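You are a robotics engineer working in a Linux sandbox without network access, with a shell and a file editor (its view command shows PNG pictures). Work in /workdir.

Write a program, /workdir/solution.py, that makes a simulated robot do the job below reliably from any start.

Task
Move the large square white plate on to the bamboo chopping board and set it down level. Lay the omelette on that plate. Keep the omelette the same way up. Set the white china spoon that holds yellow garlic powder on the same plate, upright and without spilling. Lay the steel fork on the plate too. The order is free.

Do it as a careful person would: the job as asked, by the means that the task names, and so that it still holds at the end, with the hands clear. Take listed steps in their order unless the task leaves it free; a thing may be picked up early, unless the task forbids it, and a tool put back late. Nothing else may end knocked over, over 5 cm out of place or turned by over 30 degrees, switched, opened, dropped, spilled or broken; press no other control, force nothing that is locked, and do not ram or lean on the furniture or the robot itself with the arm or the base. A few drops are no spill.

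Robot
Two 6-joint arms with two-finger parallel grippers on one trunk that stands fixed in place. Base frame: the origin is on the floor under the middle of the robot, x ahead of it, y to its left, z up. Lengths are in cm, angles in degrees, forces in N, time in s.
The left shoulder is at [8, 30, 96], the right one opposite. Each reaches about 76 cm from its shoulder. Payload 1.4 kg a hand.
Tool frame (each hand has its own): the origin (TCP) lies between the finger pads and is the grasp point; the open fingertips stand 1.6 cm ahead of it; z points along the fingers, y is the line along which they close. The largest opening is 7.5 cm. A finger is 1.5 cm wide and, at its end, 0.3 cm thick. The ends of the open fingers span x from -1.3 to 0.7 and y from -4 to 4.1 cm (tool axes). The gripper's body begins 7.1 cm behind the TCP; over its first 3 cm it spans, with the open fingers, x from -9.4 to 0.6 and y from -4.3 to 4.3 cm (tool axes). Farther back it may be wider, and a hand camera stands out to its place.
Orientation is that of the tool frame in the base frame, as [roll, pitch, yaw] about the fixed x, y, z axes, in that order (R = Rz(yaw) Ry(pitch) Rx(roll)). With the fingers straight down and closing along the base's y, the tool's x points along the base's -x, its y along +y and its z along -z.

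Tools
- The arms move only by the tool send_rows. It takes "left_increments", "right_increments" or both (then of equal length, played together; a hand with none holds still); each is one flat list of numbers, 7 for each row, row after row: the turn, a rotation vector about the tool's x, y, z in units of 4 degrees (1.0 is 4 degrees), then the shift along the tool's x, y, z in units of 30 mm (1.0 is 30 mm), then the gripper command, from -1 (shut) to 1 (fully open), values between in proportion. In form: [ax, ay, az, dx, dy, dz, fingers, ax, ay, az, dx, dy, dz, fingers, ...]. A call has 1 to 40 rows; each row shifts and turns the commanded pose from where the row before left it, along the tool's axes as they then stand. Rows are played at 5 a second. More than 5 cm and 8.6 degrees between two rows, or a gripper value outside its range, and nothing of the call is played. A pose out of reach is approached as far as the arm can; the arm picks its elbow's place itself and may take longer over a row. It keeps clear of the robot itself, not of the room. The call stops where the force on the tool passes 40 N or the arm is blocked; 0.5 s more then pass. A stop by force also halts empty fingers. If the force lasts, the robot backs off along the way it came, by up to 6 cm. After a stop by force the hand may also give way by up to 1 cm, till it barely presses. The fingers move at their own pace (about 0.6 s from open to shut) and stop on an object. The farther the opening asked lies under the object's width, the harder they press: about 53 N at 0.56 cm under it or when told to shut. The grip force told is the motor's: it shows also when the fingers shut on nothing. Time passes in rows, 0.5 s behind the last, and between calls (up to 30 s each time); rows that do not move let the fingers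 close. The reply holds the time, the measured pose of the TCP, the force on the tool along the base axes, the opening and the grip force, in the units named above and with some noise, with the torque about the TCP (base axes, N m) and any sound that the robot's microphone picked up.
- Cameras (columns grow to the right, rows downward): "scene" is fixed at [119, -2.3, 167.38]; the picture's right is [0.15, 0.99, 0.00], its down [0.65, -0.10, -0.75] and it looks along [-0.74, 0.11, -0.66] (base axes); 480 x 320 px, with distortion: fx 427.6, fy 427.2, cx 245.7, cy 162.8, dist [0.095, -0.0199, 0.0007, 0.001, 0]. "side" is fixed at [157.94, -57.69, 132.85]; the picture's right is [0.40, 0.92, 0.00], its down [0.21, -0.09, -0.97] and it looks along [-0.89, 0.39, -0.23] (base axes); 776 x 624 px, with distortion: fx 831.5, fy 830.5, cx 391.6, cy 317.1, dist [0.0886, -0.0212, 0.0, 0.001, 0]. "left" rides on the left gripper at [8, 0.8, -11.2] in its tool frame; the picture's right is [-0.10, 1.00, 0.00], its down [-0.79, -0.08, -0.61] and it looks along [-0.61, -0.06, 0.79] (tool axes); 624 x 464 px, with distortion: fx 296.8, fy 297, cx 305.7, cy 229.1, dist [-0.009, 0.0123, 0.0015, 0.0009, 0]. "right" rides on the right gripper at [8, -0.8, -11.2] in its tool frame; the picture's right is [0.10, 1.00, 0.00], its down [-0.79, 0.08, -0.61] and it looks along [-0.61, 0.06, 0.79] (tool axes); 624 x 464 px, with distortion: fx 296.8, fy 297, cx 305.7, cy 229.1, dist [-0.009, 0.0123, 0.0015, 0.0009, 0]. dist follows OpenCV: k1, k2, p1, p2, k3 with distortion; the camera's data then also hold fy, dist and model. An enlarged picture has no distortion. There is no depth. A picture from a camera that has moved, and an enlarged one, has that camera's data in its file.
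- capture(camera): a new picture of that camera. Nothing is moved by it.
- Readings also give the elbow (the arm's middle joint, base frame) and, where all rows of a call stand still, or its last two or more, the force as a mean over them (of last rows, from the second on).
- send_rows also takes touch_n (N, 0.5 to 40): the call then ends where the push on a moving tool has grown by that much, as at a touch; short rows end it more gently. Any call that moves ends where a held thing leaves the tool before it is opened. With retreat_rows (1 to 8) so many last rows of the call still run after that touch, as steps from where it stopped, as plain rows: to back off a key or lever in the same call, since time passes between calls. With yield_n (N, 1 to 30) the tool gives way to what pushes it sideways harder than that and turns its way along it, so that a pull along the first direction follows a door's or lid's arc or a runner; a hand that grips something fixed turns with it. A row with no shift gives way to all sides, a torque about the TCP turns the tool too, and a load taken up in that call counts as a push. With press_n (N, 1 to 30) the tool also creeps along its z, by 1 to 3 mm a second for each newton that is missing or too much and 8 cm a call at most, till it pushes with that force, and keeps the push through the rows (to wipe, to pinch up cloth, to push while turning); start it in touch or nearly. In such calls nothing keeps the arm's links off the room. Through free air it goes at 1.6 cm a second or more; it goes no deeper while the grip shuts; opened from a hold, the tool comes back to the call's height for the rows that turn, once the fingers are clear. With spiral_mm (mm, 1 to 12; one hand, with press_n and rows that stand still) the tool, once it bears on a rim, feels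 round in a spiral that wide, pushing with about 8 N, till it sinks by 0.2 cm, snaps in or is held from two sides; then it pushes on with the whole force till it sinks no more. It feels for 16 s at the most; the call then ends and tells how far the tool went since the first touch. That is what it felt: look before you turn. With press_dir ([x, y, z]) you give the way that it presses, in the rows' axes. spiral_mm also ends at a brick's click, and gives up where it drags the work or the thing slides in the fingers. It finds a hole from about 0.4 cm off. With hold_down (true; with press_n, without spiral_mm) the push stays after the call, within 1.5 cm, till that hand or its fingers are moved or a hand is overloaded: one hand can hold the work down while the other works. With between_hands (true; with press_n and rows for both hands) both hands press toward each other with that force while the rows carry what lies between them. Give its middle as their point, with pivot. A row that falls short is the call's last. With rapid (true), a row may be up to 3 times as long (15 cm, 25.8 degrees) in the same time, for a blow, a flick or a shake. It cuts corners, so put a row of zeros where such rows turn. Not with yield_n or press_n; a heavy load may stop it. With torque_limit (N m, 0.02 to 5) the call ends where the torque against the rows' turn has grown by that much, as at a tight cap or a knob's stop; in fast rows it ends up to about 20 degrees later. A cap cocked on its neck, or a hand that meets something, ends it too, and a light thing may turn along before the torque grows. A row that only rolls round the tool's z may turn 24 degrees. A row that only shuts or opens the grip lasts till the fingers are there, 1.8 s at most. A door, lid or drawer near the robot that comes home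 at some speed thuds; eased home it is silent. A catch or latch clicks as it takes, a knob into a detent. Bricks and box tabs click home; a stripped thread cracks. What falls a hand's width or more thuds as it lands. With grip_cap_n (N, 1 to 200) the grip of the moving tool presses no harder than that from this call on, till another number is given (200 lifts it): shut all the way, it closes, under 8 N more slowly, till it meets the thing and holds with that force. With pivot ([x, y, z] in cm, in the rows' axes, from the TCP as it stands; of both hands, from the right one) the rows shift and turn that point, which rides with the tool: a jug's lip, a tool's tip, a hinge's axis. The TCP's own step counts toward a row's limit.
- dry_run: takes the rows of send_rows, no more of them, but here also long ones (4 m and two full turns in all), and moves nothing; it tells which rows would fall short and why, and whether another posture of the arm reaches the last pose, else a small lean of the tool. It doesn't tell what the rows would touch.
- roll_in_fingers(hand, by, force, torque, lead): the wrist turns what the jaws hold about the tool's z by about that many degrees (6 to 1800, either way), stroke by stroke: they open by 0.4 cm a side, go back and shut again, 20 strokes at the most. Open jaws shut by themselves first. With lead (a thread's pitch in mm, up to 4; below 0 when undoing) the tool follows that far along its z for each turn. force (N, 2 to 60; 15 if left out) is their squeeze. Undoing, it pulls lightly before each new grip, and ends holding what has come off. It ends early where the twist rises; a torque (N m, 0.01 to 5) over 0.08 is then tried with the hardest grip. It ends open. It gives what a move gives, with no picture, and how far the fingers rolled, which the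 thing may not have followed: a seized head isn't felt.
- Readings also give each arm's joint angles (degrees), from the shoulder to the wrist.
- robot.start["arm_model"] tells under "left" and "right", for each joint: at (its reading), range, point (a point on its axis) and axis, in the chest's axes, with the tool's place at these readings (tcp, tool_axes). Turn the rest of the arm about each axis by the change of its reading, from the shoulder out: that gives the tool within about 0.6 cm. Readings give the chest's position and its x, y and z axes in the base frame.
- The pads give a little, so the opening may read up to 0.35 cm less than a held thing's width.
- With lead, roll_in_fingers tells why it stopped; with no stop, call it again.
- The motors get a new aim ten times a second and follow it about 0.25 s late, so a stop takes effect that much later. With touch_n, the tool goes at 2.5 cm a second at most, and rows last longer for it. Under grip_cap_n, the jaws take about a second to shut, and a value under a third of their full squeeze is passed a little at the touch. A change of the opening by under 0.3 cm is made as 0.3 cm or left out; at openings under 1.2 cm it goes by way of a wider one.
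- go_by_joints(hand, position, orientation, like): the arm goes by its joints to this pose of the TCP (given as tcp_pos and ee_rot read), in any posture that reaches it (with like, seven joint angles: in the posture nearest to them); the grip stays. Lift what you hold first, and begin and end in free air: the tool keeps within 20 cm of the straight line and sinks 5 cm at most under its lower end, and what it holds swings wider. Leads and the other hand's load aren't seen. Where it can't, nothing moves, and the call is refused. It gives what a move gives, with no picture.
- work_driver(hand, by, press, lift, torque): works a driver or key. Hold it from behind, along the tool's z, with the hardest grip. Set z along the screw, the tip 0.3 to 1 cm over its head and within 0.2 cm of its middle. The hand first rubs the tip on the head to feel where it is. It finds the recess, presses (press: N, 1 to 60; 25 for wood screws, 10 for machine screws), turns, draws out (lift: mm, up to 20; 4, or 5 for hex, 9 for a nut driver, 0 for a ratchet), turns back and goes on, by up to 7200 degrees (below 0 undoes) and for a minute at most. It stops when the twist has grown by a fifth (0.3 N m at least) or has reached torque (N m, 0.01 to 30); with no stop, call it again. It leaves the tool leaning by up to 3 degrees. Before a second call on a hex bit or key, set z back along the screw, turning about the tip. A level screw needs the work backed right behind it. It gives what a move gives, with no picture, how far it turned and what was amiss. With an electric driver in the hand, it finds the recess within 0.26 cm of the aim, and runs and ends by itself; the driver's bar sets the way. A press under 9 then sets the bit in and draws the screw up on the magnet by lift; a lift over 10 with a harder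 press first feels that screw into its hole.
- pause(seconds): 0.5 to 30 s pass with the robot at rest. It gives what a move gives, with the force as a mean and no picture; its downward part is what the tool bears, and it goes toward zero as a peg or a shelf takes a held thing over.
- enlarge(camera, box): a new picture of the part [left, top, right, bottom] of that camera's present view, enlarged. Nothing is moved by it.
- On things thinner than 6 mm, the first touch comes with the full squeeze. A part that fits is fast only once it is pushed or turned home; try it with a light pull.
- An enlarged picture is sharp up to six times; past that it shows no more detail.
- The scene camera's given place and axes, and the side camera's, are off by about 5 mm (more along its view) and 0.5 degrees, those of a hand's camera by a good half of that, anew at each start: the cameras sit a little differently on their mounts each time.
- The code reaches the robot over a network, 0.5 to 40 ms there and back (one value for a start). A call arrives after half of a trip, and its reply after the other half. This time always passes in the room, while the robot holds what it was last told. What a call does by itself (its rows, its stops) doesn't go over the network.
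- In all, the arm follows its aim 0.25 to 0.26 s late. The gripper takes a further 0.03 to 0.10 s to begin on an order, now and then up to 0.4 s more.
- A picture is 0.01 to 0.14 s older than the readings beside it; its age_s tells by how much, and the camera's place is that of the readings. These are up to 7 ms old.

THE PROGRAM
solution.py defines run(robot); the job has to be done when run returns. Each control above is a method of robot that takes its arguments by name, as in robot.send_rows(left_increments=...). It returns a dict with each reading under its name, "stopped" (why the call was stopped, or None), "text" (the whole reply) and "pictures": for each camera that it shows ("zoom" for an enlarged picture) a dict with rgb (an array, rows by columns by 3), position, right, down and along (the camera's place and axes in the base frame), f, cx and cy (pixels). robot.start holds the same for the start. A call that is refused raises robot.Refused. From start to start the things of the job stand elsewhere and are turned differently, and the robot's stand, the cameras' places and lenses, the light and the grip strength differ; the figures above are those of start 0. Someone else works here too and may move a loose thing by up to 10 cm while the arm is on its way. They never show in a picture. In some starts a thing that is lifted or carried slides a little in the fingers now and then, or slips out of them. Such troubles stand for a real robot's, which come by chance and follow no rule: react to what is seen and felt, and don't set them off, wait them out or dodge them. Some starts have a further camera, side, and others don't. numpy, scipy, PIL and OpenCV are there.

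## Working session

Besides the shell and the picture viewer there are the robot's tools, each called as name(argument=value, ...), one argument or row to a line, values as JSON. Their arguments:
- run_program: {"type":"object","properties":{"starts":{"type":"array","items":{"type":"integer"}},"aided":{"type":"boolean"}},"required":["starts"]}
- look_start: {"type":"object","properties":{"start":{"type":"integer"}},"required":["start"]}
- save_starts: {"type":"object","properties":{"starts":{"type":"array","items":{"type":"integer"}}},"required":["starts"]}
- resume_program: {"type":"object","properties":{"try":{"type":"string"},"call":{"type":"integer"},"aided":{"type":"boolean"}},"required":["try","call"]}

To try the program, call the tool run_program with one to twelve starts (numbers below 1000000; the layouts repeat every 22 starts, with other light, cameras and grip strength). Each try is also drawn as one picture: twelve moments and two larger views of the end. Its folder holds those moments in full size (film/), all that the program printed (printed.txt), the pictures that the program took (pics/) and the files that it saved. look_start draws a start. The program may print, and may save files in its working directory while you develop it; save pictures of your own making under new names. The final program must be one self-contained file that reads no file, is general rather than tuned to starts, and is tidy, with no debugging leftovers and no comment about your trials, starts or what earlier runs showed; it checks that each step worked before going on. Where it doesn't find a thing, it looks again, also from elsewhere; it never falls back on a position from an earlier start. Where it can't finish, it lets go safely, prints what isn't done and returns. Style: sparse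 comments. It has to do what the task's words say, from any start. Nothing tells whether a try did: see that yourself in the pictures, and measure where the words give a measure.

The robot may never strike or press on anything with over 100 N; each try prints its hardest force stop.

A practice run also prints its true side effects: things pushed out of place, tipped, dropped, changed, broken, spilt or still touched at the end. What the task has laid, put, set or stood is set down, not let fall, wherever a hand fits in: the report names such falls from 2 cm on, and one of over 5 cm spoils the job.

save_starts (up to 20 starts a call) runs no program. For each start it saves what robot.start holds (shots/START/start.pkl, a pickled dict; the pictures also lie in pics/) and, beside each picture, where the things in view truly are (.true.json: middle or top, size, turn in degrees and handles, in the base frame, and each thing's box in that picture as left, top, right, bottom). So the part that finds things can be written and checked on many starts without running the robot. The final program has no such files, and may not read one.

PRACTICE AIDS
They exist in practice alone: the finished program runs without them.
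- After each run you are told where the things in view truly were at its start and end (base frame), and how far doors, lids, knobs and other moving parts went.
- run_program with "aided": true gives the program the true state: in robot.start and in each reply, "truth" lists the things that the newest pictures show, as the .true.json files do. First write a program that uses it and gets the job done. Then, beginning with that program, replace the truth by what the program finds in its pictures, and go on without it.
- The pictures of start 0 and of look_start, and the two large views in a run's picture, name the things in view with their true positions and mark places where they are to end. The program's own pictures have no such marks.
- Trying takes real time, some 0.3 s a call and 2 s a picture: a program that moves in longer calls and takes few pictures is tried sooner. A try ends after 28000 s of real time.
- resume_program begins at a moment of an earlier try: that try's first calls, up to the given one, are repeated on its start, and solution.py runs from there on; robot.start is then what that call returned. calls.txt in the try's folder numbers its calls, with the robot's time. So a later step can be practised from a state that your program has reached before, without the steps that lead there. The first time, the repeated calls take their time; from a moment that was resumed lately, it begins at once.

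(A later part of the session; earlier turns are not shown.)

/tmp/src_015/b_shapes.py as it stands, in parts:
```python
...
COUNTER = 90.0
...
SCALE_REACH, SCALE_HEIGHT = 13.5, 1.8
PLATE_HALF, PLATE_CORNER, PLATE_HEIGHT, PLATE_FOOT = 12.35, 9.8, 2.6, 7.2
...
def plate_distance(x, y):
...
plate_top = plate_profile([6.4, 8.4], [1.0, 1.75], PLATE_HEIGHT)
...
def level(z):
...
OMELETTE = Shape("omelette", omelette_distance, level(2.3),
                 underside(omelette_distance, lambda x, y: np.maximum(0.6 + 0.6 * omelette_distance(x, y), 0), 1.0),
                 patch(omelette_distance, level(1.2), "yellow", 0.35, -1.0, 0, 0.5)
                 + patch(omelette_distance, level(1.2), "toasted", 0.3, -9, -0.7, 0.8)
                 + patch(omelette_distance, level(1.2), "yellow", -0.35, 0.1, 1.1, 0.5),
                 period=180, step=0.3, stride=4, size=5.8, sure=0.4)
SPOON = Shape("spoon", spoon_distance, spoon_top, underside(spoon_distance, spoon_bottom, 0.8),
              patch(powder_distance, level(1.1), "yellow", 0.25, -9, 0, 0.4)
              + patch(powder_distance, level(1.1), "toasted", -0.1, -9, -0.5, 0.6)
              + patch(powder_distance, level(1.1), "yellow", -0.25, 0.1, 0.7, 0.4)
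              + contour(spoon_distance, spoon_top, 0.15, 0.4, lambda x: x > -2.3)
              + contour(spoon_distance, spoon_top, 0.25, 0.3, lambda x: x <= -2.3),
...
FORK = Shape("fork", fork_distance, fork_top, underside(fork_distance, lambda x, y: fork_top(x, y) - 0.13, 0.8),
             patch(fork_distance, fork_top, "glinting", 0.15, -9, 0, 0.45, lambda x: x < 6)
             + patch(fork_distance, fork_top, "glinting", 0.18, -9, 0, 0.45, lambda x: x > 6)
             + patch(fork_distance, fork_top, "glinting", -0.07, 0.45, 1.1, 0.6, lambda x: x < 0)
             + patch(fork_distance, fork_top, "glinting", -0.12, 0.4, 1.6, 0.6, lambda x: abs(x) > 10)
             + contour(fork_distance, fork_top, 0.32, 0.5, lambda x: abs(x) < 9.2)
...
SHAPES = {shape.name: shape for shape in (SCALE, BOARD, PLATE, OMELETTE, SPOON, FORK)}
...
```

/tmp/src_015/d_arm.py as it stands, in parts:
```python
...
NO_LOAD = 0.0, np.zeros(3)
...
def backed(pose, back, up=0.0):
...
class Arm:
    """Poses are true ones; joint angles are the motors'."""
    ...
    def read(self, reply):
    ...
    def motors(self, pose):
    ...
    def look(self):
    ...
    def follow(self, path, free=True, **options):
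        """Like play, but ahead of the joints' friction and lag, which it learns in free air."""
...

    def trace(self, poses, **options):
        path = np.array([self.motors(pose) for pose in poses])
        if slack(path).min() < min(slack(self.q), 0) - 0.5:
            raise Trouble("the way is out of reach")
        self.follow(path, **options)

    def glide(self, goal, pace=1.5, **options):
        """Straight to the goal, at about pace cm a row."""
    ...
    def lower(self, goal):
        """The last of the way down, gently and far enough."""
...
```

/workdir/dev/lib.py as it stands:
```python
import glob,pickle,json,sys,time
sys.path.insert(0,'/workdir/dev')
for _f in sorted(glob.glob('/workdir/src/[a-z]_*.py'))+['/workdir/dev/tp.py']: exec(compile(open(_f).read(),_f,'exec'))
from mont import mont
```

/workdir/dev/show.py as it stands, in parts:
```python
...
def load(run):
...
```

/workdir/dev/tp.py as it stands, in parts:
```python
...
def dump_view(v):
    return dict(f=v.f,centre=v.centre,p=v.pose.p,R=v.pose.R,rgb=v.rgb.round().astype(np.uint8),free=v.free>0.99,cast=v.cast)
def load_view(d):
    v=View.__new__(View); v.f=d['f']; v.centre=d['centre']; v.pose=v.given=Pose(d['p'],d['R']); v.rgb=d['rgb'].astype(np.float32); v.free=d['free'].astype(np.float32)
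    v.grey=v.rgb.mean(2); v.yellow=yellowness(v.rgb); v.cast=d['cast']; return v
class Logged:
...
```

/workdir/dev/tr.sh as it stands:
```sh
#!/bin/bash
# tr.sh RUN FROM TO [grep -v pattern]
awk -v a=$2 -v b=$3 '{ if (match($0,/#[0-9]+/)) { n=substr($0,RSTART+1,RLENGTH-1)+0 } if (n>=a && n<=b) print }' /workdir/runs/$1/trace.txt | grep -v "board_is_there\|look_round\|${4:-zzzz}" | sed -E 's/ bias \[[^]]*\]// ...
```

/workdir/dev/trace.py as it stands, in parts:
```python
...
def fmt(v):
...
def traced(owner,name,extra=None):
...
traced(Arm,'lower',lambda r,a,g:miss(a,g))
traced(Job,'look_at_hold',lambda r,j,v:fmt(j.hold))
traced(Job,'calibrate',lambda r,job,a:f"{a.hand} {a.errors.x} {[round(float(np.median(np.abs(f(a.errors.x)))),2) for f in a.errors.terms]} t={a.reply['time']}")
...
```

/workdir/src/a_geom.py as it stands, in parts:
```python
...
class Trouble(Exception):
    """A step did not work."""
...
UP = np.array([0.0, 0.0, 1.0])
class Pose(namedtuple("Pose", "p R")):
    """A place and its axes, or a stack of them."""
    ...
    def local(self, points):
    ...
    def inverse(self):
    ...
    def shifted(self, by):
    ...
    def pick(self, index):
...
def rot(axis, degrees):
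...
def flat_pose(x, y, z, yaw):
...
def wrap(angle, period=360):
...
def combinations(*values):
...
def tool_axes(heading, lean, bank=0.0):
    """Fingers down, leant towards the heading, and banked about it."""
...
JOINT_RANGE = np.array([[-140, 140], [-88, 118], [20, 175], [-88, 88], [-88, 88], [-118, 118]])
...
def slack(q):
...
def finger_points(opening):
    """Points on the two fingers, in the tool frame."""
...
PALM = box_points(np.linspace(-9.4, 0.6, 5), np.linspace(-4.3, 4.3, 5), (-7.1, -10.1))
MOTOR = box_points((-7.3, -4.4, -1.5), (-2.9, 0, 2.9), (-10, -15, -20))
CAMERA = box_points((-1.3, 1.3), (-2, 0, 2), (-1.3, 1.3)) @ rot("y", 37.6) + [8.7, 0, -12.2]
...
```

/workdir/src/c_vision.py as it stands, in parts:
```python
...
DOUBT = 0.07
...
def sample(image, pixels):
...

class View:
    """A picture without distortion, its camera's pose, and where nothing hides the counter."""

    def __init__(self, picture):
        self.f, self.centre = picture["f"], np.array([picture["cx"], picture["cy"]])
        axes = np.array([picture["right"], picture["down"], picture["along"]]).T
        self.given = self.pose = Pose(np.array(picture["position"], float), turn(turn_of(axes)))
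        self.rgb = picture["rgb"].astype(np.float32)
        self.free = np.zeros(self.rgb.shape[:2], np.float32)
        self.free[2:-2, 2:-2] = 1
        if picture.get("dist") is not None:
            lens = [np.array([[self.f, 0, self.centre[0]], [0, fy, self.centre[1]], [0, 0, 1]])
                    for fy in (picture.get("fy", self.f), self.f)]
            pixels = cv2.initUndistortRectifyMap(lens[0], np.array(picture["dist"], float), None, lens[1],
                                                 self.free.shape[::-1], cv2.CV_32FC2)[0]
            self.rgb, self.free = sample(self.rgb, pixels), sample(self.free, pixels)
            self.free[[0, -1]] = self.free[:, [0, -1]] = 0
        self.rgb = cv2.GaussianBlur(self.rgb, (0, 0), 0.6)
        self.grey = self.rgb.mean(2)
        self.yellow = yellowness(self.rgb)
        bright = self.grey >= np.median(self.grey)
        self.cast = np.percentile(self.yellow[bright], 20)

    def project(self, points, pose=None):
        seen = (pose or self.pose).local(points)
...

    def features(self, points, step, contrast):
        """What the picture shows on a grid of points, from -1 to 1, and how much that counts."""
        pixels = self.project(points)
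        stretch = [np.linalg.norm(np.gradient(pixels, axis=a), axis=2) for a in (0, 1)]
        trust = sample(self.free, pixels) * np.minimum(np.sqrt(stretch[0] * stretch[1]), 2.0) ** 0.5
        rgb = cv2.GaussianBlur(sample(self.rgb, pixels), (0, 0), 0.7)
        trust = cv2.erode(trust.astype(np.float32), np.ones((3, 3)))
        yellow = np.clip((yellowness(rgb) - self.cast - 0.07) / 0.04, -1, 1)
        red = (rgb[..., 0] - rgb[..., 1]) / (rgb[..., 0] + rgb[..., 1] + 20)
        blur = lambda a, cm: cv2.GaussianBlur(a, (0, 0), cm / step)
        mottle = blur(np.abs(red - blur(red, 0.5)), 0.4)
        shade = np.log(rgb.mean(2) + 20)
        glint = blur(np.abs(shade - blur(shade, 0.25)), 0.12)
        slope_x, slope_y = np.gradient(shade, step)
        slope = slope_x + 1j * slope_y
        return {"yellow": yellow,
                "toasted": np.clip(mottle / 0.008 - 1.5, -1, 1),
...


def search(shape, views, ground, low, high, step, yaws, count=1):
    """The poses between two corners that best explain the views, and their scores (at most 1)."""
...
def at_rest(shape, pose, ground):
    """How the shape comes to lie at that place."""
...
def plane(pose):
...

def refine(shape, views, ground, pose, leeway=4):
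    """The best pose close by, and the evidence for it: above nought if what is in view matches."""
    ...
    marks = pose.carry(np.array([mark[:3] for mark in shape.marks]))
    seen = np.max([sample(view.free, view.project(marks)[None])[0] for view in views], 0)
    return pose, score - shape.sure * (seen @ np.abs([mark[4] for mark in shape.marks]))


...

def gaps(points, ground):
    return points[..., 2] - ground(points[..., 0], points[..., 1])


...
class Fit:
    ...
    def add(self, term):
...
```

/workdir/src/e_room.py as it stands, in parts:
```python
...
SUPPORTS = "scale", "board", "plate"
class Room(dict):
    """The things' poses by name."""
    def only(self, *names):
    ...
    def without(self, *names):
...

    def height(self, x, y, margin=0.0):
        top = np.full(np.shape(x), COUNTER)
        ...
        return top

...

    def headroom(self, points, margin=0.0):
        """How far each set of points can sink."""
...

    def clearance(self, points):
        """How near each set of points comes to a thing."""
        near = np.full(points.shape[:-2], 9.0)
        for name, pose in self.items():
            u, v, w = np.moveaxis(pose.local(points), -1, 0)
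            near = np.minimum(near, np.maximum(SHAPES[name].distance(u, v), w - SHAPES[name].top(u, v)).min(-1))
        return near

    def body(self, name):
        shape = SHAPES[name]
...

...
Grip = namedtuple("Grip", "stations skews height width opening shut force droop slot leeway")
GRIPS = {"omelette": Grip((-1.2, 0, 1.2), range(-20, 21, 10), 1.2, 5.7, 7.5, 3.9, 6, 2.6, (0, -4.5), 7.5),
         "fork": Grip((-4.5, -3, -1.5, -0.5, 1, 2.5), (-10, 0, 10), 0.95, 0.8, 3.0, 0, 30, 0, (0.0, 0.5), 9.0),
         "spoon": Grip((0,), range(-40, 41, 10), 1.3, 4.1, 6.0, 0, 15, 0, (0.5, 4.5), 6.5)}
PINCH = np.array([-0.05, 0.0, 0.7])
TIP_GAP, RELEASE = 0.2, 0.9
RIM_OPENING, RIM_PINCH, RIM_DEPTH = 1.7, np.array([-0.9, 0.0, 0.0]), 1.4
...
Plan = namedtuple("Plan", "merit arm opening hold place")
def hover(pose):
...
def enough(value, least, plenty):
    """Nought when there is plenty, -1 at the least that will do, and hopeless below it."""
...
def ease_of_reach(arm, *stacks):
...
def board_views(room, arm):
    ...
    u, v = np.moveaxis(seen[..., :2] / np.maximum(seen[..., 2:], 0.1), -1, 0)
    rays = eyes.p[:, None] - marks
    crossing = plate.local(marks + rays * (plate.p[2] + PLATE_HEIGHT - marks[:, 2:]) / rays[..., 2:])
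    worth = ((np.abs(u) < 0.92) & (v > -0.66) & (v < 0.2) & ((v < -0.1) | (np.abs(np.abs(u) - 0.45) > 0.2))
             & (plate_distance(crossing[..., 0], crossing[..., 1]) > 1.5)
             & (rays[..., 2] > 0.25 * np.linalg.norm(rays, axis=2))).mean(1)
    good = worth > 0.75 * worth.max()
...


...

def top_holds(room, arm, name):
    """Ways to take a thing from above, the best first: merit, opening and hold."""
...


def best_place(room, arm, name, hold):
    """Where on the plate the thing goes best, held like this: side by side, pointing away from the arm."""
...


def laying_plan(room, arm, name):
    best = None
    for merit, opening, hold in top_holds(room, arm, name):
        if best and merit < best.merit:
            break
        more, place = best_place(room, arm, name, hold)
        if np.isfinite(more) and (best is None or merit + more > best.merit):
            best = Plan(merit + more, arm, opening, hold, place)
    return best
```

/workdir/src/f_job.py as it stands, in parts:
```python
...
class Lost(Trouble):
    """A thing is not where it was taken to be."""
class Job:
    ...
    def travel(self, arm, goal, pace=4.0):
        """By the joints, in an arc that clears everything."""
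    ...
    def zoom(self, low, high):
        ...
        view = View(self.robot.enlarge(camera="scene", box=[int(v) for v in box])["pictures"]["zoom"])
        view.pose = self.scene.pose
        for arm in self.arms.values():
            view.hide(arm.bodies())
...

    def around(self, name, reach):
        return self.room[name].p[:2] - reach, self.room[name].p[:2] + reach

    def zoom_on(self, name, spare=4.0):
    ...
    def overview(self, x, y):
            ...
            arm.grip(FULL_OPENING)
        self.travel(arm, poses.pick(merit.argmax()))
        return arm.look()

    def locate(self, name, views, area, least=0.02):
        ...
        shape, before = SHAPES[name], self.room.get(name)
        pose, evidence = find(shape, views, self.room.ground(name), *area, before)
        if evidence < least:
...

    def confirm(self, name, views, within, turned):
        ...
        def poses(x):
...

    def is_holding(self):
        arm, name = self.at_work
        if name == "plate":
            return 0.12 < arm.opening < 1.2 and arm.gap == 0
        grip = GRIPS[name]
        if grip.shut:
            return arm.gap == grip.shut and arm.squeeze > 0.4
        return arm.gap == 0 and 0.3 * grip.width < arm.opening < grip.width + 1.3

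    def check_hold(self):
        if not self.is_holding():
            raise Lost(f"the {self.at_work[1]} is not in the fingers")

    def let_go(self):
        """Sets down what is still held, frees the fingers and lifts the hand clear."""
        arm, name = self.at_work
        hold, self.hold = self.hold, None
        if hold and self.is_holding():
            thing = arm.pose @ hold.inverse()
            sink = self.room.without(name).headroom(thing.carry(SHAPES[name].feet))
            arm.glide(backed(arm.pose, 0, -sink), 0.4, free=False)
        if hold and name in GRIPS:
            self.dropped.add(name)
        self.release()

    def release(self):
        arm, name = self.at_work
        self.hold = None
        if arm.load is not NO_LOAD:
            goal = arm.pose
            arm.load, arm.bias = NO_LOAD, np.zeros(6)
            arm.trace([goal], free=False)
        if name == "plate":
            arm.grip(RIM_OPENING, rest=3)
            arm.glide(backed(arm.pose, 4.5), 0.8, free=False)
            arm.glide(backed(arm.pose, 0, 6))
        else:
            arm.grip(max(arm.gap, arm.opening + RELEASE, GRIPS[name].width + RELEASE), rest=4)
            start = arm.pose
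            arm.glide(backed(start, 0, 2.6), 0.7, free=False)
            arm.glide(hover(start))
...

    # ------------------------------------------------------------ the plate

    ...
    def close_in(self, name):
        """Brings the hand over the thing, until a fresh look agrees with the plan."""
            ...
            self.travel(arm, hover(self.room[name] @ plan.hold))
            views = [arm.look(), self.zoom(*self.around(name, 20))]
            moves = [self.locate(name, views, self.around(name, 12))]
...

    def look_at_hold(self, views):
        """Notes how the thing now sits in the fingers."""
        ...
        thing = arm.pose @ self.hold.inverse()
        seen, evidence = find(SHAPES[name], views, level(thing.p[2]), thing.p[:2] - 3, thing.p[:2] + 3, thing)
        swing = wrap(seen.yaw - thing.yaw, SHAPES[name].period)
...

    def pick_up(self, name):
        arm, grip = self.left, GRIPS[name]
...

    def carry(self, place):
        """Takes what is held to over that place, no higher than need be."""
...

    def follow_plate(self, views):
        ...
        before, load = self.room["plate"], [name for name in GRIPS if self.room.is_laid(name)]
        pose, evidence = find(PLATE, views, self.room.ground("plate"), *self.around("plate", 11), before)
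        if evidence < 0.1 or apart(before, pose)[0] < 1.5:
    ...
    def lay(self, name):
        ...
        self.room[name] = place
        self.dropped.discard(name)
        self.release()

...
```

```bash
cd /workdir; python3 - <<'E'
import pickle,glob
for f in sorted(glob.glob('runs/01[56]_start*/calls.pkl')):
    L=pickle.load(open(f,'rb')); out=[]; cur=[]
    for name,a,r in L:
        if name=='send_rows' and 'left_increments' in a:
            g=(a['left_increments'][-1]+1)*3.75
            if abs(g-3.9)<1e-3: cur.append(r['left_grasp_force'])
            elif cur: out.append(cur); cur=[]
    print(f.split('/')[1][4:], ' | '.join(' '.join(f'{v:.1f}' for v in c) for c in out)[:170])
E
```

```text
start44 2.2 1.2 0.9 0.8 1.3 1.1 1.1
start46 1.9 1.0 0.9 1.1 0.8 0.7 1.2
start48 
start56 1.8 1.1 1.0 1.6 0.8 0.8 1.0
start57 1.2 1.0 1.4 1.9 1.2 1.1 0.9
start58 2.1 1.1 1.1 1.3 0.8 1.2 1.0
start60 1.2 1.4 1.6 1.0 1.8 1.8 1.6
start61 1.2 1.6 1.5 1.0 1.3 1.3 1.5
start62 1.7 1.3 0.8 1.2 0.7 1.2 1.6
start63 1.5 0.8 0.5 1.1 1.6 1.2 1.1
start64 1.0 0.4 0.1
start65 1.3 0.9 1.4 0.9 1.5 1.0 2.1
start66 1.5 1.5 1.7 1.1 | 0.2 | 1.4 1.7 1.1 1.1 1.4 1.0 0.9
start67 2.1 1.3 1.6 1.1 | 0.1 | 1.7 0.1 1.1 0.7 1.3 0.6 1.4
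start69 1.8 1.6 1.5 1.3 | 0.0 | 2.3 1.9 1.8 1.4 1.2 2.0 1.3
start70 1.3 0.9 1.7 1.0 | 0.0 | 1.4 1.4 0.8 0.9 0.6 1.5
start71 2.1 1.3 1.1 1.2 | 0.1 | 0.7 0.1 0.1 | 0.2 | 0.7 0.0 | 0.9 0.0 | 1.4 0.8 0.4 | 1.0 0.8 0.8 1.3 1.2 0.7 1.6
start74 1.7 1.1 1.4 1.1 | 0.0 | 1.9 1.3 0.7 1.0 1.3 1.2
start77 1.7 1.3 1.5 0.8 | 0.0 | 1.4 1.1 1.1 1.1 0.9 0.9 1.5
start79 1.8 1.6 1.7 0.8 | 0.2 | 1.9 0.8 1.0 1.2 0.6 1.1 1.3
start80 1.8 1.0 0.8 1.1 | 0.1 | 1.5 1.1 1.4 1.8 1.8 1.8
start82 1.2 1.4 0.8 1.2 | 0.1 | 1.0 0.0 0.0 | 1.6 0.4 0.5 1.1 0.4 0.2 0.6 1.0
start85 1.2 1.4 1.3 0.7 | 0.0 | 1.4 0.4 | 1.3 1.2 0.4 | 1.0 0.0 | 1.0 0.1 | 0.9 0.0 | 0.9 0.0 | 0.8 0.0 | 1.0 0.2 | 1.6 1.0 0.7 0.9 0.8 0.7 1.0
start86 1.9 1.1 1.2 1.2 | 0.1 | 1.8 1.1 1.4 0.7 1.0 1.4 1.7
```

```bash
cd /workdir/dev; python3 show.py 016_start67:164:fork 016_start74:242:fork 016_start80:204:fork; python3 - <<'E'
import cv2
im=cv2.imread('/workdir/viz/a.png'); print(im.shape)
E
```

```text
(1114, 1498, 3)
```

View /workdir/viz/a.png

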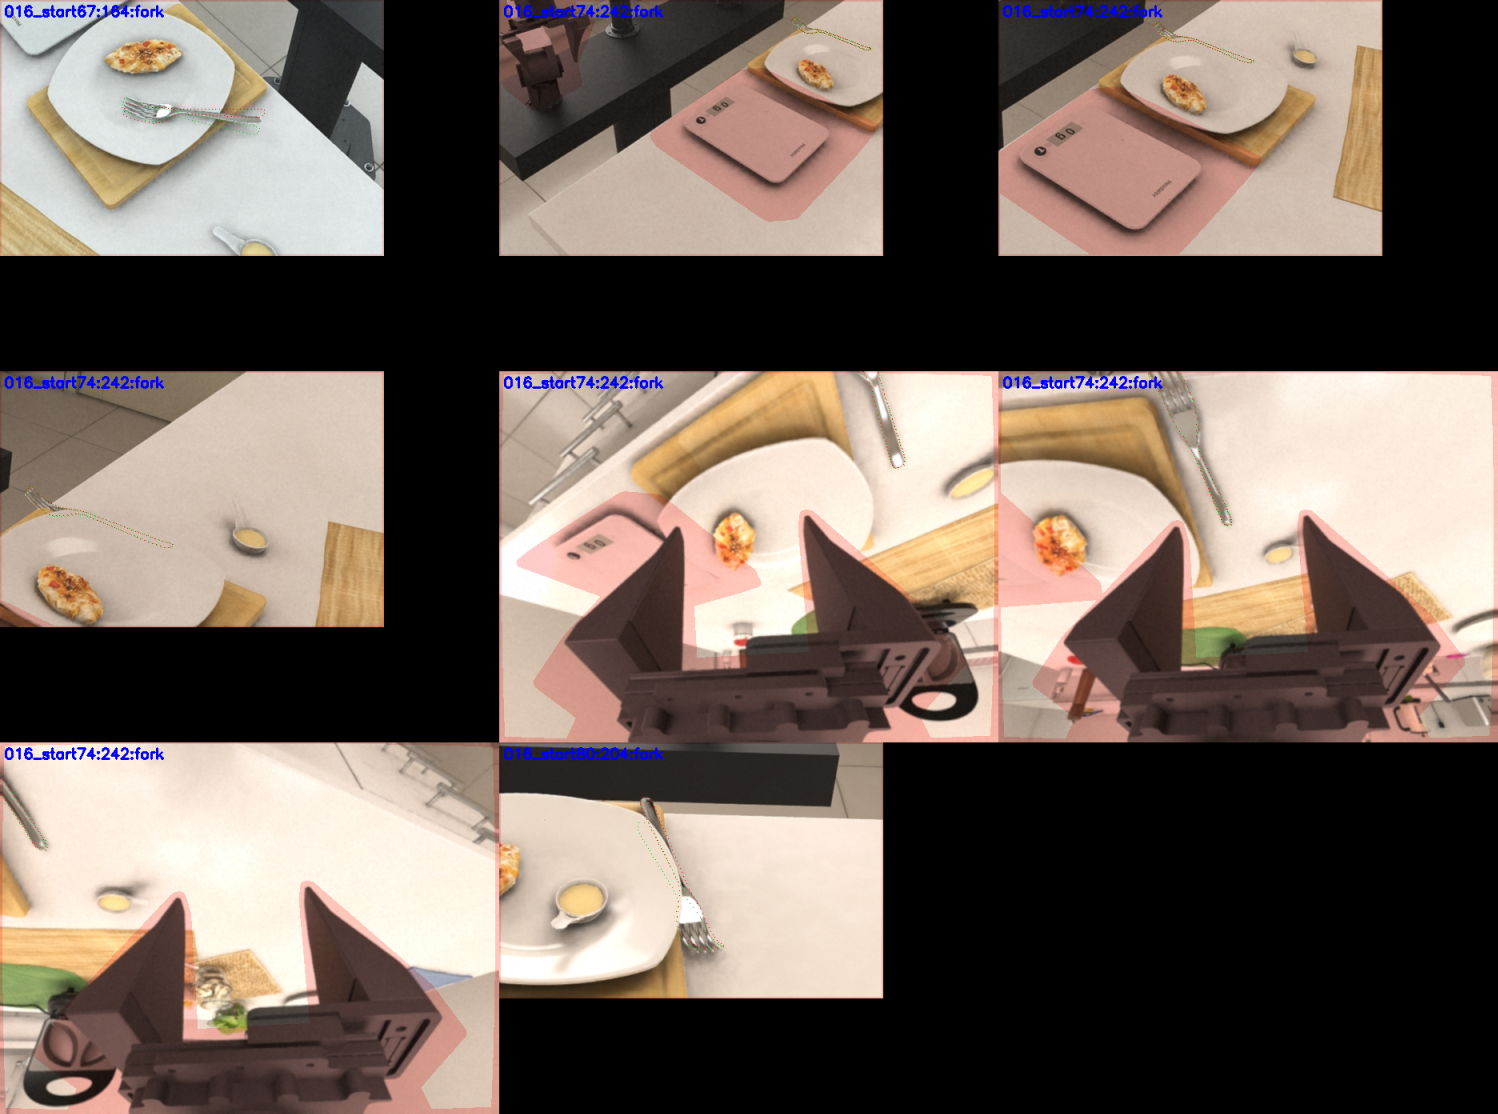

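```bash
cd /workdir; grep -n "left the tool" runs/015_start64/trace.txt runs/016_start{71,85,82}/trace.txt | grep -v "!! Stopped left" | cut -c1-120; dev/tr.sh 016_start71 100 230 "find\|follow\|travel\|spoon\|fork\|glide\|plan\|close_in\|seek\|next\|let_go\|look_at\|7.5" | head -40; cat dev/ev.py
```

```text
runs/015_start64/trace.txt:83:   #79 stopped in row 23 (left hand): the held thing left the tool; the commanded pose is 
runs/015_start64/trace.txt:84:#79 lay . fork !! Stopped stopped in row 23 (left hand): the held thing left the tool; the
 TRUE #114 omelette [46.9, 16.2, 93.6] yaw None tilt None
#114 grip (3.9, 6) o=3.93 f=0.7 z=95.62
 TRUE #117 omelette [46.9, 16.1, 93.6] yaw None tilt None
#118 settle miss [-0.15 -0.07 -0.07] [ 0.1 0.1 -0.4] z=99.45 F=[-1.3, 0.7, -1.8] o=3.93
#118 lay . omelette !! Lost the omelette is not in the fingers
#119 grip (6.6000000000000005,) o=6.61 f=0.0 z=99.67
 TRUE #147 omelette [46.9, 15.8, 93.6] yaw None tilt None
#147 grip (3.9, 6) o=3.95 f=0.2 z=95.59
#147 lay . omelette !! Lost the omelette is not in the fingers
#148 grip (6.6000000000000005,) o=6.64 f=0.1 z=95.59
#169 grip (3.9, 6) o=3.74 f=0.7 z=95.28
 TRUE #172 omelette [46.9, 15.7, 93.6] yaw None tilt None
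#172 lay . omelette !! Lost the omelette is not in the fingers
#173 grip (6.6000000000000005,) o=6.61 f=0.1 z=98.81
 TRUE #197 omelette [46.9, 15.4, 93.6] yaw None tilt None
#197 grip (3.9, 6) o=3.74 f=0.9 z=95.39
#200 lay . omelette !! Lost the omelette is not in the fingers
#201 grip (6.6000000000000005,) o=6.61 f=0.1 z=99.04
 TRUE #225 omelette [46.9, 15.3, 93.6] yaw None tilt None
#225 grip (3.9, 6) o=3.74 f=1.4 z=94.92
 TRUE #228 omelette [46.6, 15.4, 95.6] yaw None tilt None
 TRUE #229 omelette [46.7, 15.1, 96.1] yaw None tilt None
#229 settle miss [ 0.11 -0.14 0.03] [-0.1 -0.5 -0.1] z=98.65 F=[3.5, -1.8, 0.2] o=3.74
#229 lay . omelette !! Lost the omelette is not in the fingers
 TRUE #230 omelette [46.4, 15.0, 93.6] yaw None tilt None
#230 grip (6.6000000000000005,) o=6.64 f=0.1 z=98.65
# offline: re-run logged finds with the present finder; prints only the doubtful ones
from lib import *
import multiprocessing as mp
cv2.setNumThreads(1)
def job(a):
    run,names=a; d=pickle.load(open(run+'/views.pkl','rb')); out=[]; last=[]
    for f in d['finds']:
        name=f['name']
        if name not in names or not f['truth'] or f['held'] and name!='board': continue
        key=(name,len(f['ids']),tuple(np.round(f['truth'][0])),tuple(np.round(np.array(f['low'])/3)),tuple(np.round(d['views'][f['ids'][0]]['p']/2)))
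        if key in last: continue
        last.append(key)
        sh=SHAPES[name]; room=Room({k:Pose(*v) for k,v in f['room'].items()}); views=[load_view(d['views'][i]) for i in f['ids']]
        g=room.ground(name); t=Pose(*f['truth']); t0=time.time()
        c=[refine(sh,views,g,p) for p,_ in search(sh,views,g,f['low'],f['high'],sh.step,np.arange(0,sh.period,sh.stride),6)]
        def off(p): return t.local(p.p), wrap(p.yaw-t.yaw,sh.period)
        good=[k for k,x in enumerate(c) if np.hypot(*off(x[0])[0][:2])<2.5 and abs(off(x[0])[1])<25]; bad=[x for k,x in enumerate(c) if k not in good]
        o=dict(id=f"{run[-11:]} #{f['n']} {name} {len(views)}v z{t.p[2]:.1f}",name=name,t=time.time()-t0,inside=(t.p[:2]>f['low']).all() and (t.p[:2]<f['high']).all(),good=None,bad=None,rank=good[0] if good else 9)
        if good: p,e=max([c[k] for k in good],key=lambda x:x[1]); o['good']=(e,*off(p))
        if bad: p,e=max(bad,key=lambda x:x[1]); o['bad']=(e,*off(p))
        far=[e for p,e in bad if np.hypot(*off(p)[0][:2])>sh.size]; o['far']=max(far+[-1])
        out.append(o)
    return out
if __name__=='__main__':
    runs=sorted(sum([glob.glob('/workdir/runs/'+r) for r in sys.argv[2:]],[]))
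    with mp.Pool(2) as p: R=sum(p.map(job,[(r,sys.argv[1].split(',')) for r in runs],1),[])
    for name in sys.argv[1].split(','):
        Q=[o for o in R if o['name']==name]; G=[o for o in Q if o['good']]
        print(name,len(Q),'good',np.percentile([o['good'][0] for o in G],[0,5,50]).round(2),'far',np.percentile([o['far'] for o in Q],[100,95,50]).round(2),'rank',np.bincount([o['rank'] for o in G]),'time',round(max(o['t'] for o in Q)),
              'err95',np.percentile(np.abs([np.r_[o['good'][1][:2],o['good'][2]] for o in G]),[50,95,100],axis=0).round(1).tolist())
        for o in Q:
            g,b=o['good'],o['bad']
            if o['inside'] and (not g or g[0]<0.06 or b and g[0]-b[0]<0.06) or o['far']>0:
                print('  ',o['id'],'|',f"good {g[0]:.2f} {g[1][:2].round(1)} {g[2]:.0f}" if g else 'NONE' if o['inside'] else 'outside','|',b and f"bad {b[0]:.2f} {b[1][:2].round()} {b[2]:.0f} far {o['far']:.2f}")
```

```bash
cd /workdir; python3 - <<'E'
def sub(path, old, new, count=1):
    s=open(path).read(); assert s.count(old)>=1, (path, old); open(path,'w').write(s.replace(old,new,count))
def between(path, a, b, new):
    s=open(path).read(); i=s.index(a); j=s.index(b,i); open(path,'w').write(s[:i]+new+s[j:])
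c='src/c_vision.py'; e='src/e_room.py'; f='src/f_job.py'; d='src/d_arm.py'
# occlusion by the plate
sub(c,'''        self.cast = np.percentile(self.yellow[bright], 20)
''','''        self.cast = np.percentile(self.yellow[bright], 20)
        self.plate = None
''')
sub(c,'''    def features(self, points, step, contrast):''','''    def sees(self, points):
        free = sample(self.free, self.project(points))
        return free if self.plate is None else free * ~behind_plate(self.plate, points, self.pose.p, 0.3)

    def features(self, points, step, contrast):''')
sub(c,'trust = sample(self.free, pixels) * np.minimum','trust = self.sees(points) * np.minimum')
sub(c,'seen = np.max([sample(view.free, view.project(marks)[None])[0] for view in views], 0)','seen = np.max([view.sees(marks[None])[0] for view in views], 0)')
sub(c,'''class View:
''','''def behind_plate(plate, points, eye, margin):
    points, eye = plate.local(points), plate.local(eye)
    x, y, z = np.moveaxis(points, -1, 0)
    crossing = points + (eye - points) * ((PLATE_HEIGHT - z) / (eye[..., 2] - z))[..., None]
    return (z < plate_top(x, y) - 0.5) & (plate_distance(crossing[..., 0], crossing[..., 1]) < margin)


class View:
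''')
sub(e,'''    rays = eyes.p[:, None] - marks
    crossing = plate.local(marks + rays * (plate.p[2] + PLATE_HEIGHT - marks[:, 2:]) / rays[..., 2:])
''','''    rays = eyes.p[:, None] - marks
''')
sub(e,'''             & (plate_distance(crossing[..., 0], crossing[..., 1]) > 1.5)
''','''             & ~behind_plate(plate, marks, eyes.p[:, None], 1.5)
''')
between(c,'def refine(','def gaps(','''def nearby(shape, views, ground, pose, reach, swing, fineness=1):
    """The best resting pose within that reach and swing, and its score."""
    pose, stride = at_rest(shape, pose, ground), shape.stride / fineness
    best, score = next(search(shape, views, plane(pose), pose.p[:2] - reach, pose.p[:2] + reach, shape.step / fineness,
                              pose.yaw + stride * np.arange(-int(swing / stride), int(swing / stride) + 1)))
    return Pose(best.p, pose.R @ rot("z", best.yaw - pose.yaw)), score


def refine(shape, views, ground, pose, leeway=4):
    """The best pose close by, and the evidence for it: above nought if what is in view matches."""
    pose, score = nearby(shape, views, ground, pose, leeway * shape.step, leeway * shape.stride / 2, 2.5)
    marks = pose.carry(np.array([mark[:3] for mark in shape.marks]))
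    seen = np.max([view.sees(marks[None])[0] for view in views], 0)
    return pose, score - shape.sure * (seen @ np.abs([mark[4] for mark in shape.marks]))


def find(shape, views, grounds, low, high, expected=None):
    """The likeliest pose on any of the grounds, and its evidence; the expected one has the benefit of the doubt."""
    found = []
    for ground in grounds:
        for pose, _ in search(shape, views, ground, low, high, shape.step, np.arange(0, shape.period, shape.stride), 6):
            for _ in range(2):
                if at_rest(shape, pose, ground).R[2, 2] < 0.999:
                    pose, _ = nearby(shape, views, ground, pose, 2.5, 14)
            found.append(refine(shape, views, ground, pose))
        if expected is not None:
            pose, evidence = refine(shape, views, ground, expected)
            found.append((pose, evidence + DOUBT))
    return max(found, key=lambda match: match[1])


''')
between(e,'    def height(self','    def headroom','''    def reliefs(self, x, y):
        """For each thing, the distance from its outline and the height of its top."""
        for name, pose in self.items():
            u, v, _ = np.moveaxis(flat_pose(*pose.p, pose.yaw).local(np.stack([x, y, 0 * x], -1)), -1, 0)
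            yield SHAPES[name].distance(u, v), plane(pose)(x, y) + SHAPES[name].top(u, v)

    def height(self, x, y, margin=0.0):
        tops = [top * (distance < margin) for distance, top in self.reliefs(x, y)]
        return np.max([level(COUNTER)(x, y)] + tops, 0)

    def grounds(self, name):
        """The heights that the thing may be standing on: it can also lie under the plate's rim."""
        if name in GRIPS:
            return self.only("board", "plate").height, self.only("board").height
        return (level(COUNTER + SCALE_HEIGHT * (name == "plate")),)

''')
between(e,'    def clearance(self','    def body','''    def clearance(self, points):
        """How near each set of points comes to a thing."""
        x, y, z = np.moveaxis(points, -1, 0)
        return np.min([level(9.0)(x, y)] + [np.maximum(d, z - top) for d, top in self.reliefs(x, y)], 0).min(-1)

''')
sub(e,'Grip((-4.5, -3, -1.5, -0.5, 1, 2.5),','Grip((-6.5, -4.5, -3, -1.5, -0.5, 1, 2.5),')
between(e,'def top_holds','def best_place','''def top_holds(room, arm, name, opening):
    """The best ways to take a thing from above, as plans without a place."""
    grip, shape, thing = GRIPS[name], SHAPES[name], room[name]
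    station, skew, flip, lean, bank = combinations(grip.stations, grip.skews, (0, 180), range(0, 46, 5),
                                                   (-26, -16, -8, 0, 8, 16, 26))
    R = tool_axes(skew + flip, lean, bank)
    tools = thing @ Pose(np.c_[station, 0 * skew, 0 * skew] - R @ PINCH, R)
    ground = room.only(*SUPPORTS) if thing.p[2] > COUNTER + 0.1 else Room()
    fingers = np.vstack(finger_points(opening))
    rise = np.maximum(TIP_GAP - ground.headroom(tools.carry(fingers), 0.2),
                      -0.6 - thing.local(tools.carry(fingers))[..., 2].min(1))
    tools = tools.shifted(rise[:, None] * UP)
    tips = np.max([thing.local(tools.carry(f))[..., 2].min(1) for f in finger_points(grip.width)], 0)
    merit = (ease_of_reach(arm, tools, hover(tools), backed(tools, 0, 3 + grip.droop))
             + 1.5 * enough(np.minimum(shape.top(station, 0 * station), grip.height) - tips, 0.15, 0.8)
             - 0.8 * (skew / max(grip.skews)) ** 2 - 0.3 * (lean / 45) ** 2 - 0.02 * np.abs(bank)
             - 4 * (station / shape.size) ** 2 - 0.6 * (grip.opening - opening))
    tools, merit = tools.pick(np.isfinite(merit)), merit[np.isfinite(merit)]
    merit = (merit + 3 * enough(room.without(name, *ground).clearance(tools.carry(fingers)), -0.25, 0.8)
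             + 2 * enough(room.clearance(tools.carry(np.vstack([PALM, MOTOR, CAMERA]))), 0.5, 1.3))
    return [Plan(merit[k], arm, opening, thing.inverse() @ tools.pick(k), None)
            for k in np.argsort(-merit)[:30] if np.isfinite(merit[k])]


''')
s=open(e).read(); i=s.index('def laying_plan')
open(e,'w').write(s[:i]+'''def laying_plan(room, arm, name):
    grip, best = GRIPS[name], None
    plans = top_holds(room, arm, name, grip.opening) + top_holds(room, arm, name, grip.width + RELEASE)
    for plan in sorted(plans, key=lambda plan: -plan.merit):
        if best and plan.merit < best.merit:
            break
        more, place = best_place(room, arm, name, plan.hold)
        if np.isfinite(more) and (best is None or plan.merit + more > best.merit):
            best = plan._replace(merit=plan.merit + more, place=place)
    return best
''')
# arm
sub(d,'''    def trace(self, poses, **options):
        path = np.array([self.motors(pose) for pose in poses])
        if slack(path).min() < min(slack(self.q), 0) - 0.5:
            raise Trouble("the way is out of reach")
        self.follow(path, **options)
''','''    def trace(self, poses, exactly=True, **options):
        path = np.array([self.motors(pose) for pose in poses])
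        if exactly and slack(path).min() < min(slack(self.q), 0) - 0.5:
            raise Trouble("the way is out of reach")
        self.follow(path.clip(*JOINT_RANGE.T), **options)
''')
# job
sub(f,'''        view.pose = self.scene.pose
        for arm''','''        view.pose, view.plate = self.scene.pose, self.room.get("plate")
        for arm''')
sub(f,'''    def around(self, name, reach):''','''    def hand_view(self):
        view = self.left.look()
        view.plate = self.room.get("plate")
        return view

    def around(self, name, reach):''')
s=open(f).read()
s=s.replace('''        self.travel(arm, poses.pick(merit.argmax()))
        return arm.look()''','''        self.travel(arm, poses.pick(merit.argmax()))
        return self.hand_view()''').replace('[arm.look(), ','[self.hand_view(), ')
s=s.replace('self.room.ground(name)','self.room.grounds(name)').replace('self.room.ground("plate")','self.room.grounds("plate")').replace('views, level(thing.p[2]), thing.p[:2] - 3','views, [level(thing.p[2])], thing.p[:2] - 3')
open(f,'w').write(s)
between(f,'    def is_holding(self):','    # ------------------------------------------------------------ the plate','''    def is_holding(self):
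        arm, name = self.at_work
        if name == "plate":
            return arm.gap == 0 and 0.12 < arm.opening < 1.2
        grip = GRIPS[name]
        if not grip.shut:
            return arm.gap == 0 and 0.3 * grip.width < arm.opening < grip.width + 1.3
        while arm.squeeze < 1.2 and grip.shut - 1.1 < arm.gap <= grip.shut:
            arm.grip(arm.gap - 0.4, rest=3)
        return arm.squeeze > 0.4

    def check_hold(self):
        if not self.is_holding():
            raise Lost(f"the {self.at_work[1]} is not in the fingers")

    def let_go(self):
        """Ends a step that went wrong: sets down what is still held, and gets the hand clear."""
        arm, name = self.at_work
        hold, self.hold = self.hold, None
        if hold:
            arm.grip(arm.gap, rest=5)
            if self.is_holding():
                sink = self.room.without(name).headroom((arm.pose @ hold.inverse()).carry(SHAPES[name].feet))
                arm.glide(backed(arm.pose, 0, -sink), 0.4, exactly=False, free=False)
            elif name in GRIPS:
                self.dropped.add(name)
        self.release()

    def release(self):
        arm, name = self.at_work
        self.hold = None
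        if arm.load is not NO_LOAD:
            goal = arm.pose
            arm.load, arm.bias = NO_LOAD, np.zeros(6)
            arm.trace([goal], exactly=False, free=False)
        start = arm.pose
        if name == "plate":
            arm.grip(RIM_OPENING, rest=3)
            arm.glide(backed(arm.pose, 4.5), 0.8, exactly=False, free=False)
            clear = backed(start, 4.5, 6)
        else:
            arm.grip(max(arm.gap, arm.opening + RELEASE * (arm.squeeze > 2), GRIPS[name].width + RELEASE), rest=4)
            arm.glide(backed(arm.pose, 0, 2.6), 0.7, exactly=False, free=False)
            clear = hover(start)
        self.at_work = None
        arm.glide(clear, exactly=False)

''')
between(f,'    def pick_up(self','    def carry(self','''    def aim(self, name, hold):
        """The hand's pose on the thing; it keeps its present turn if the joints allow no other."""
        arm, thing = self.left, self.room[name]
        if arm.room(thing @ hold) < 2.5:
            thing = Pose(thing.p, arm.pose.R @ hold.R.T)
        return thing @ hold

    def pick_up(self, name):
        arm, grip = self.left, GRIPS[name]
        plan = self.close_in(name)
        arm.grip(plan.opening)
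        arm.glide(backed(self.aim(name, plan.hold), 0, 2.8))
        self.at_work = arm, name
        views = [self.hand_view(), self.zoom_on(name)]
        self.confirm(name, views, 1.5, 12)
        close, evidence = refine(SHAPES[name], views[:1], plane(self.room[name]), self.room[name])
        if evidence > 0.15:
            self.room[name] = close
        self.dropped.discard(name)
        arm.lower(self.aim(name, plan.hold))
        arm.grip(grip.shut, grip.force, rest=7)
        self.check_hold()
        self.hold = self.room[name].inverse() @ arm.pose
        self.look_at_hold([self.hand_view(), self.zoom_on(name)])
        del self.room[name]
        return plan.place

''')
sub(f,'''        self.dropped.discard(name)
        self.release()''','''        self.release()''')
t='dev/trace.py'
sub(t,"traced(Job,'look_at_hold'","traced(Job,'aim',lambda r,j,n,h:fmt(j.room[n]))\ntraced(Job,'look_at_hold'")
sub('dev/tp.py',"free=v.free>0.99,cast=v.cast)","free=v.free>0.99,cast=v.cast,plate=v.plate and tuple(v.plate))")
sub('dev/tp.py',"v.cast=d['cast'];","v.cast=d['cast']; v.plate=d.get('plate') and Pose(*d['plate']);")
sub('dev/trace.py',"[-400:]","[-250:]")
E
cat > dev/ev2.py <<'E'
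# offline: re-run chosen logged finds with the present finder
from lib import *
import multiprocessing as mp
cv2.setNumThreads(1)
def job(a):
    run,n,name=a.split(':'); d=pickle.load(open(f'/workdir/runs/{run}/views.pkl','rb')); out=''
    for f in d['finds']:
        if f['n']==int(n) and f['name']==name:
            room=Room({k:Pose(*v) for k,v in f['room'].items()}); views=[load_view(d['views'][i]) for i in f['ids']]
            for v in views: v.plate=room.get('plate')
            t0=time.time(); p,e=find(SHAPES[name],views,room.grounds(name),f['low'],f['high']); t=Pose(*f['truth'])
            out+=f"{a} {len(views)}v was {f['score']:.2f} now {e:.2f} z {p.p[2]:.2f} tilt {np.degrees(np.arccos(p.R[2,2])):.0f} off {(p.p-t.p)[:2]} {wrap(p.yaw-t.yaw,SHAPES[name].period):.0f} t={time.time()-t0:.1f}"
            room[name]=p
            arm=Arm(type('R',(),{'start':pickle.load(open('/workdir/shots/0/start.pkl','rb'))}),'left')
            if name in GRIPS:
                t0=time.time(); pl=laying_plan(room,arm,name)
                out+=' plan '+(f"{pl.merit:.2f} o={pl.opening:.1f} {pl.hold.p} bank={np.degrees(np.arcsin(pl.hold.R[2,1])):.0f}" if pl else 'NONE')+f' t={time.time()-t0:.1f}'
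    return out
if __name__=='__main__':
    with mp.Pool(2) as p: print('\n'.join(p.map(job,sys.argv[1:],1)))
E
cd dev; python3 ev2.py 016_start67:{163,164,176}:fork 016_start74:{230,242}:fork 016_start80:{159,160,172,204}:fork 015_start48:{94,95}:fork 015_start64:{91,92,97}:fork
```

```text
016_start67:163:fork 3v was 0.04 now 0.23 z 93.45 tilt 6 off [ 0.01 -0.02] 1 t=31.7 plan -0.86 o=3.0 [ 0.36 -0.07  1.97] bank=8 t=0.9
016_start67:164:fork 1v was -0.00 now 0.24 z 93.49 tilt 7 off [ 0.21 -0.26] 1 t=7.9 plan -0.51 o=3.0 [0.35 0.1  2.01] bank=-0 t=0.7
016_start67:176:fork 6v was -0.01 now 0.16 z 93.46 tilt 6 off [ 0.05 -0.02] 0 t=43.8 plan -0.83 o=3.0 [ 1.84 -0.    2.1 ] bank=-0 t=1.1
016_start74:230:fork 3v was -0.02 now -0.01 z 90.03 tilt 0 off [ -6.64 -54.85] -100 t=23.9 plan -1.44 o=3.0 [3.03 0.06 1.99] bank=8 t=0.2
016_start74:242:fork 6v was -0.02 now 0.18 z 90.03 tilt 0 off [ 0.08 -0.01] -0 t=46.0 plan -0.12 o=3.0 [-0.16  0.    1.89] bank=0 t=0.9
016_start80:159:fork 3v was 0.03 now 0.03 z 90.03 tilt 0 off [-12.14 -51.47] 71 t=26.2 plan -0.89 o=3.0 [3.03 0.   1.76] bank=0 t=0.2
016_start80:160:fork 1v was -0.01 now 0.05 z 91.74 tilt 12 off [-0.06 -0.43] -2 t=7.5 plan -2.83 o=3.0 [-7.02 -0.28  1.51] bank=8 t=0.4
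016_start80:172:fork 6v was 0.17 now 0.17 z 90.84 tilt 9 off [0.14 0.13] 0 t=39.1 plan -3.58 o=3.0 [-7.15  0.09  1.42] bank=-8 t=0.4
016_start80:204:fork 1v was 0.19 now 0.10 z 91.73 tilt 4 off [ 3.62 -1.55] 9 t=9.1 plan NONE t=0.4
015_start48:94:fork 3v was 0.03 now 0.03 z 90.03 tilt 0 off [-0.6  -0.11] 6 t=28.3 plan -1.66 o=1.7 [ 2.84 -0.    1.89] bank=0 t=0.2
015_start48:95:fork 1v was 0.10 now 0.09 z 90.03 tilt 0 off [-0.32  0.41] 3 t=6.0 plan -3.64 o=1.7 [2.94 0.08 1.99] bank=8 t=0.2
015_start64:91:fork 3v was 0.09 now 0.09 z 90.03 tilt 0 off [-2.98 -0.41] 1 t=37.5 plan -1.23 o=3.0 [-3.49  0.    1.81] bank=0 t=0.4
015_start64:92:fork 1v was 0.11 now 0.11 z 90.03 tilt 0 off [-1.3   0.07] -171 t=6.3 plan NONE t=0.3
015_start64:97:fork 2v was 0.14 now 0.13 z 90.03 tilt 0 off [ 0.1  -0.29] -2 t=13.2 plan -4.45 o=1.7 [ 2.16 -0.09  2.04] bank=8 t=0.8
```

```bash
cd /workdir/dev; cat > /tmp/prof.py <<'E'
import sys; sys.path.insert(0,'/workdir/dev')
from ev2 import *
import cProfile,pstats
for a in sys.argv[1:]:
    pr=cProfile.Profile(); pr.enable(); print(job(a)); pr.disable()
    st=pstats.Stats(pr); st.sort_stats('tottime'); 
    for k,v in sorted(st.stats.items(),key=lambda kv:-kv[1][3])[:16]: print(f"  {k[2][:30]:30s} n={v[0]} own={v[2]:.1f} cum={v[3]:.1f}")
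E
python3 /tmp/prof.py 016_start67:164:fork 016_start67:163:fork; python3 -c "
from lib import *
print(len(FORK.marks),len(FORK.feet),len(SPOON.marks),len(OMELETTE.marks))"
```

```text
016_start67:164:fork 1v was -0.00 now 0.24 z 93.49 tilt 7 off [ 0.21 -0.26] 1 t=8.9 plan -0.51 o=3.0 [0.35 0.1  2.01] bank=-0 t=1.0
  job                            n=1 own=0.0 cum=10.2
  find                           n=1 own=0.0 cum=8.9
  search                         n=74 own=2.9 cum=8.7
  nearby                         n=30 own=0.0 cum=7.2
  <built-in method builtins.next n=32 own=0.0 cum=7.0
  features                       n=256 own=0.4 cum=5.4
  refine                         n=12 own=0.0 cum=4.8
  sees                           n=268 own=0.0 cum=2.3
  behind_plate                   n=268 own=0.4 cum=1.6
  project                        n=524 own=0.6 cum=1.0
  laying_plan                    n=1 own=0.0 cum=1.0
  <method 'reduce' of 'numpy.ufu n=1423 own=1.0 cum=1.0
  reliefs                        n=250 own=0.0 cum=0.9
  height                         n=317 own=0.4 cum=0.8
  local                          n=1234 own=0.8 cum=0.8
  norm                           n=577 own=0.1 cum=0.6
016_start67:163:fork 3v was 0.04 now 0.23 z 93.45 tilt 6 off [ 0.01 -0.02] 1 t=39.4 plan -0.86 o=3.0 [ 0.36 -0.07  1.97] bank=8 t=1.3
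  job                            n=1 own=0.0 cum=40.9
  find                           n=1 own=0.0 cum=39.4
  search                         n=52 own=16.8 cum=39.2
  features                       n=504 own=1.5 cum=20.9
  nearby                         n=19 own=0.0 cum=18.5
  <built-in method builtins.next n=19 own=0.0 cum=18.4
  refine                         n=12 own=0.0 cum=16.2
  sees                           n=540 own=0.1 cum=9.3
  behind_plate                   n=540 own=1.6 cum=6.5
  project                        n=1044 own=2.6 cum=4.1
  height                         n=588 own=1.6 cum=3.0
  <method 'reduce' of 'numpy.ufu n=2079 own=3.0 cum=3.0
  local                          n=2304 own=2.5 cum=2.5
  plate_distance                 n=1183 own=2.5 cum=2.5
  norm                           n=1064 own=0.4 cum=2.3
  sample                         n=1046 own=0.0 cum=2.0
297 95 201 275
```

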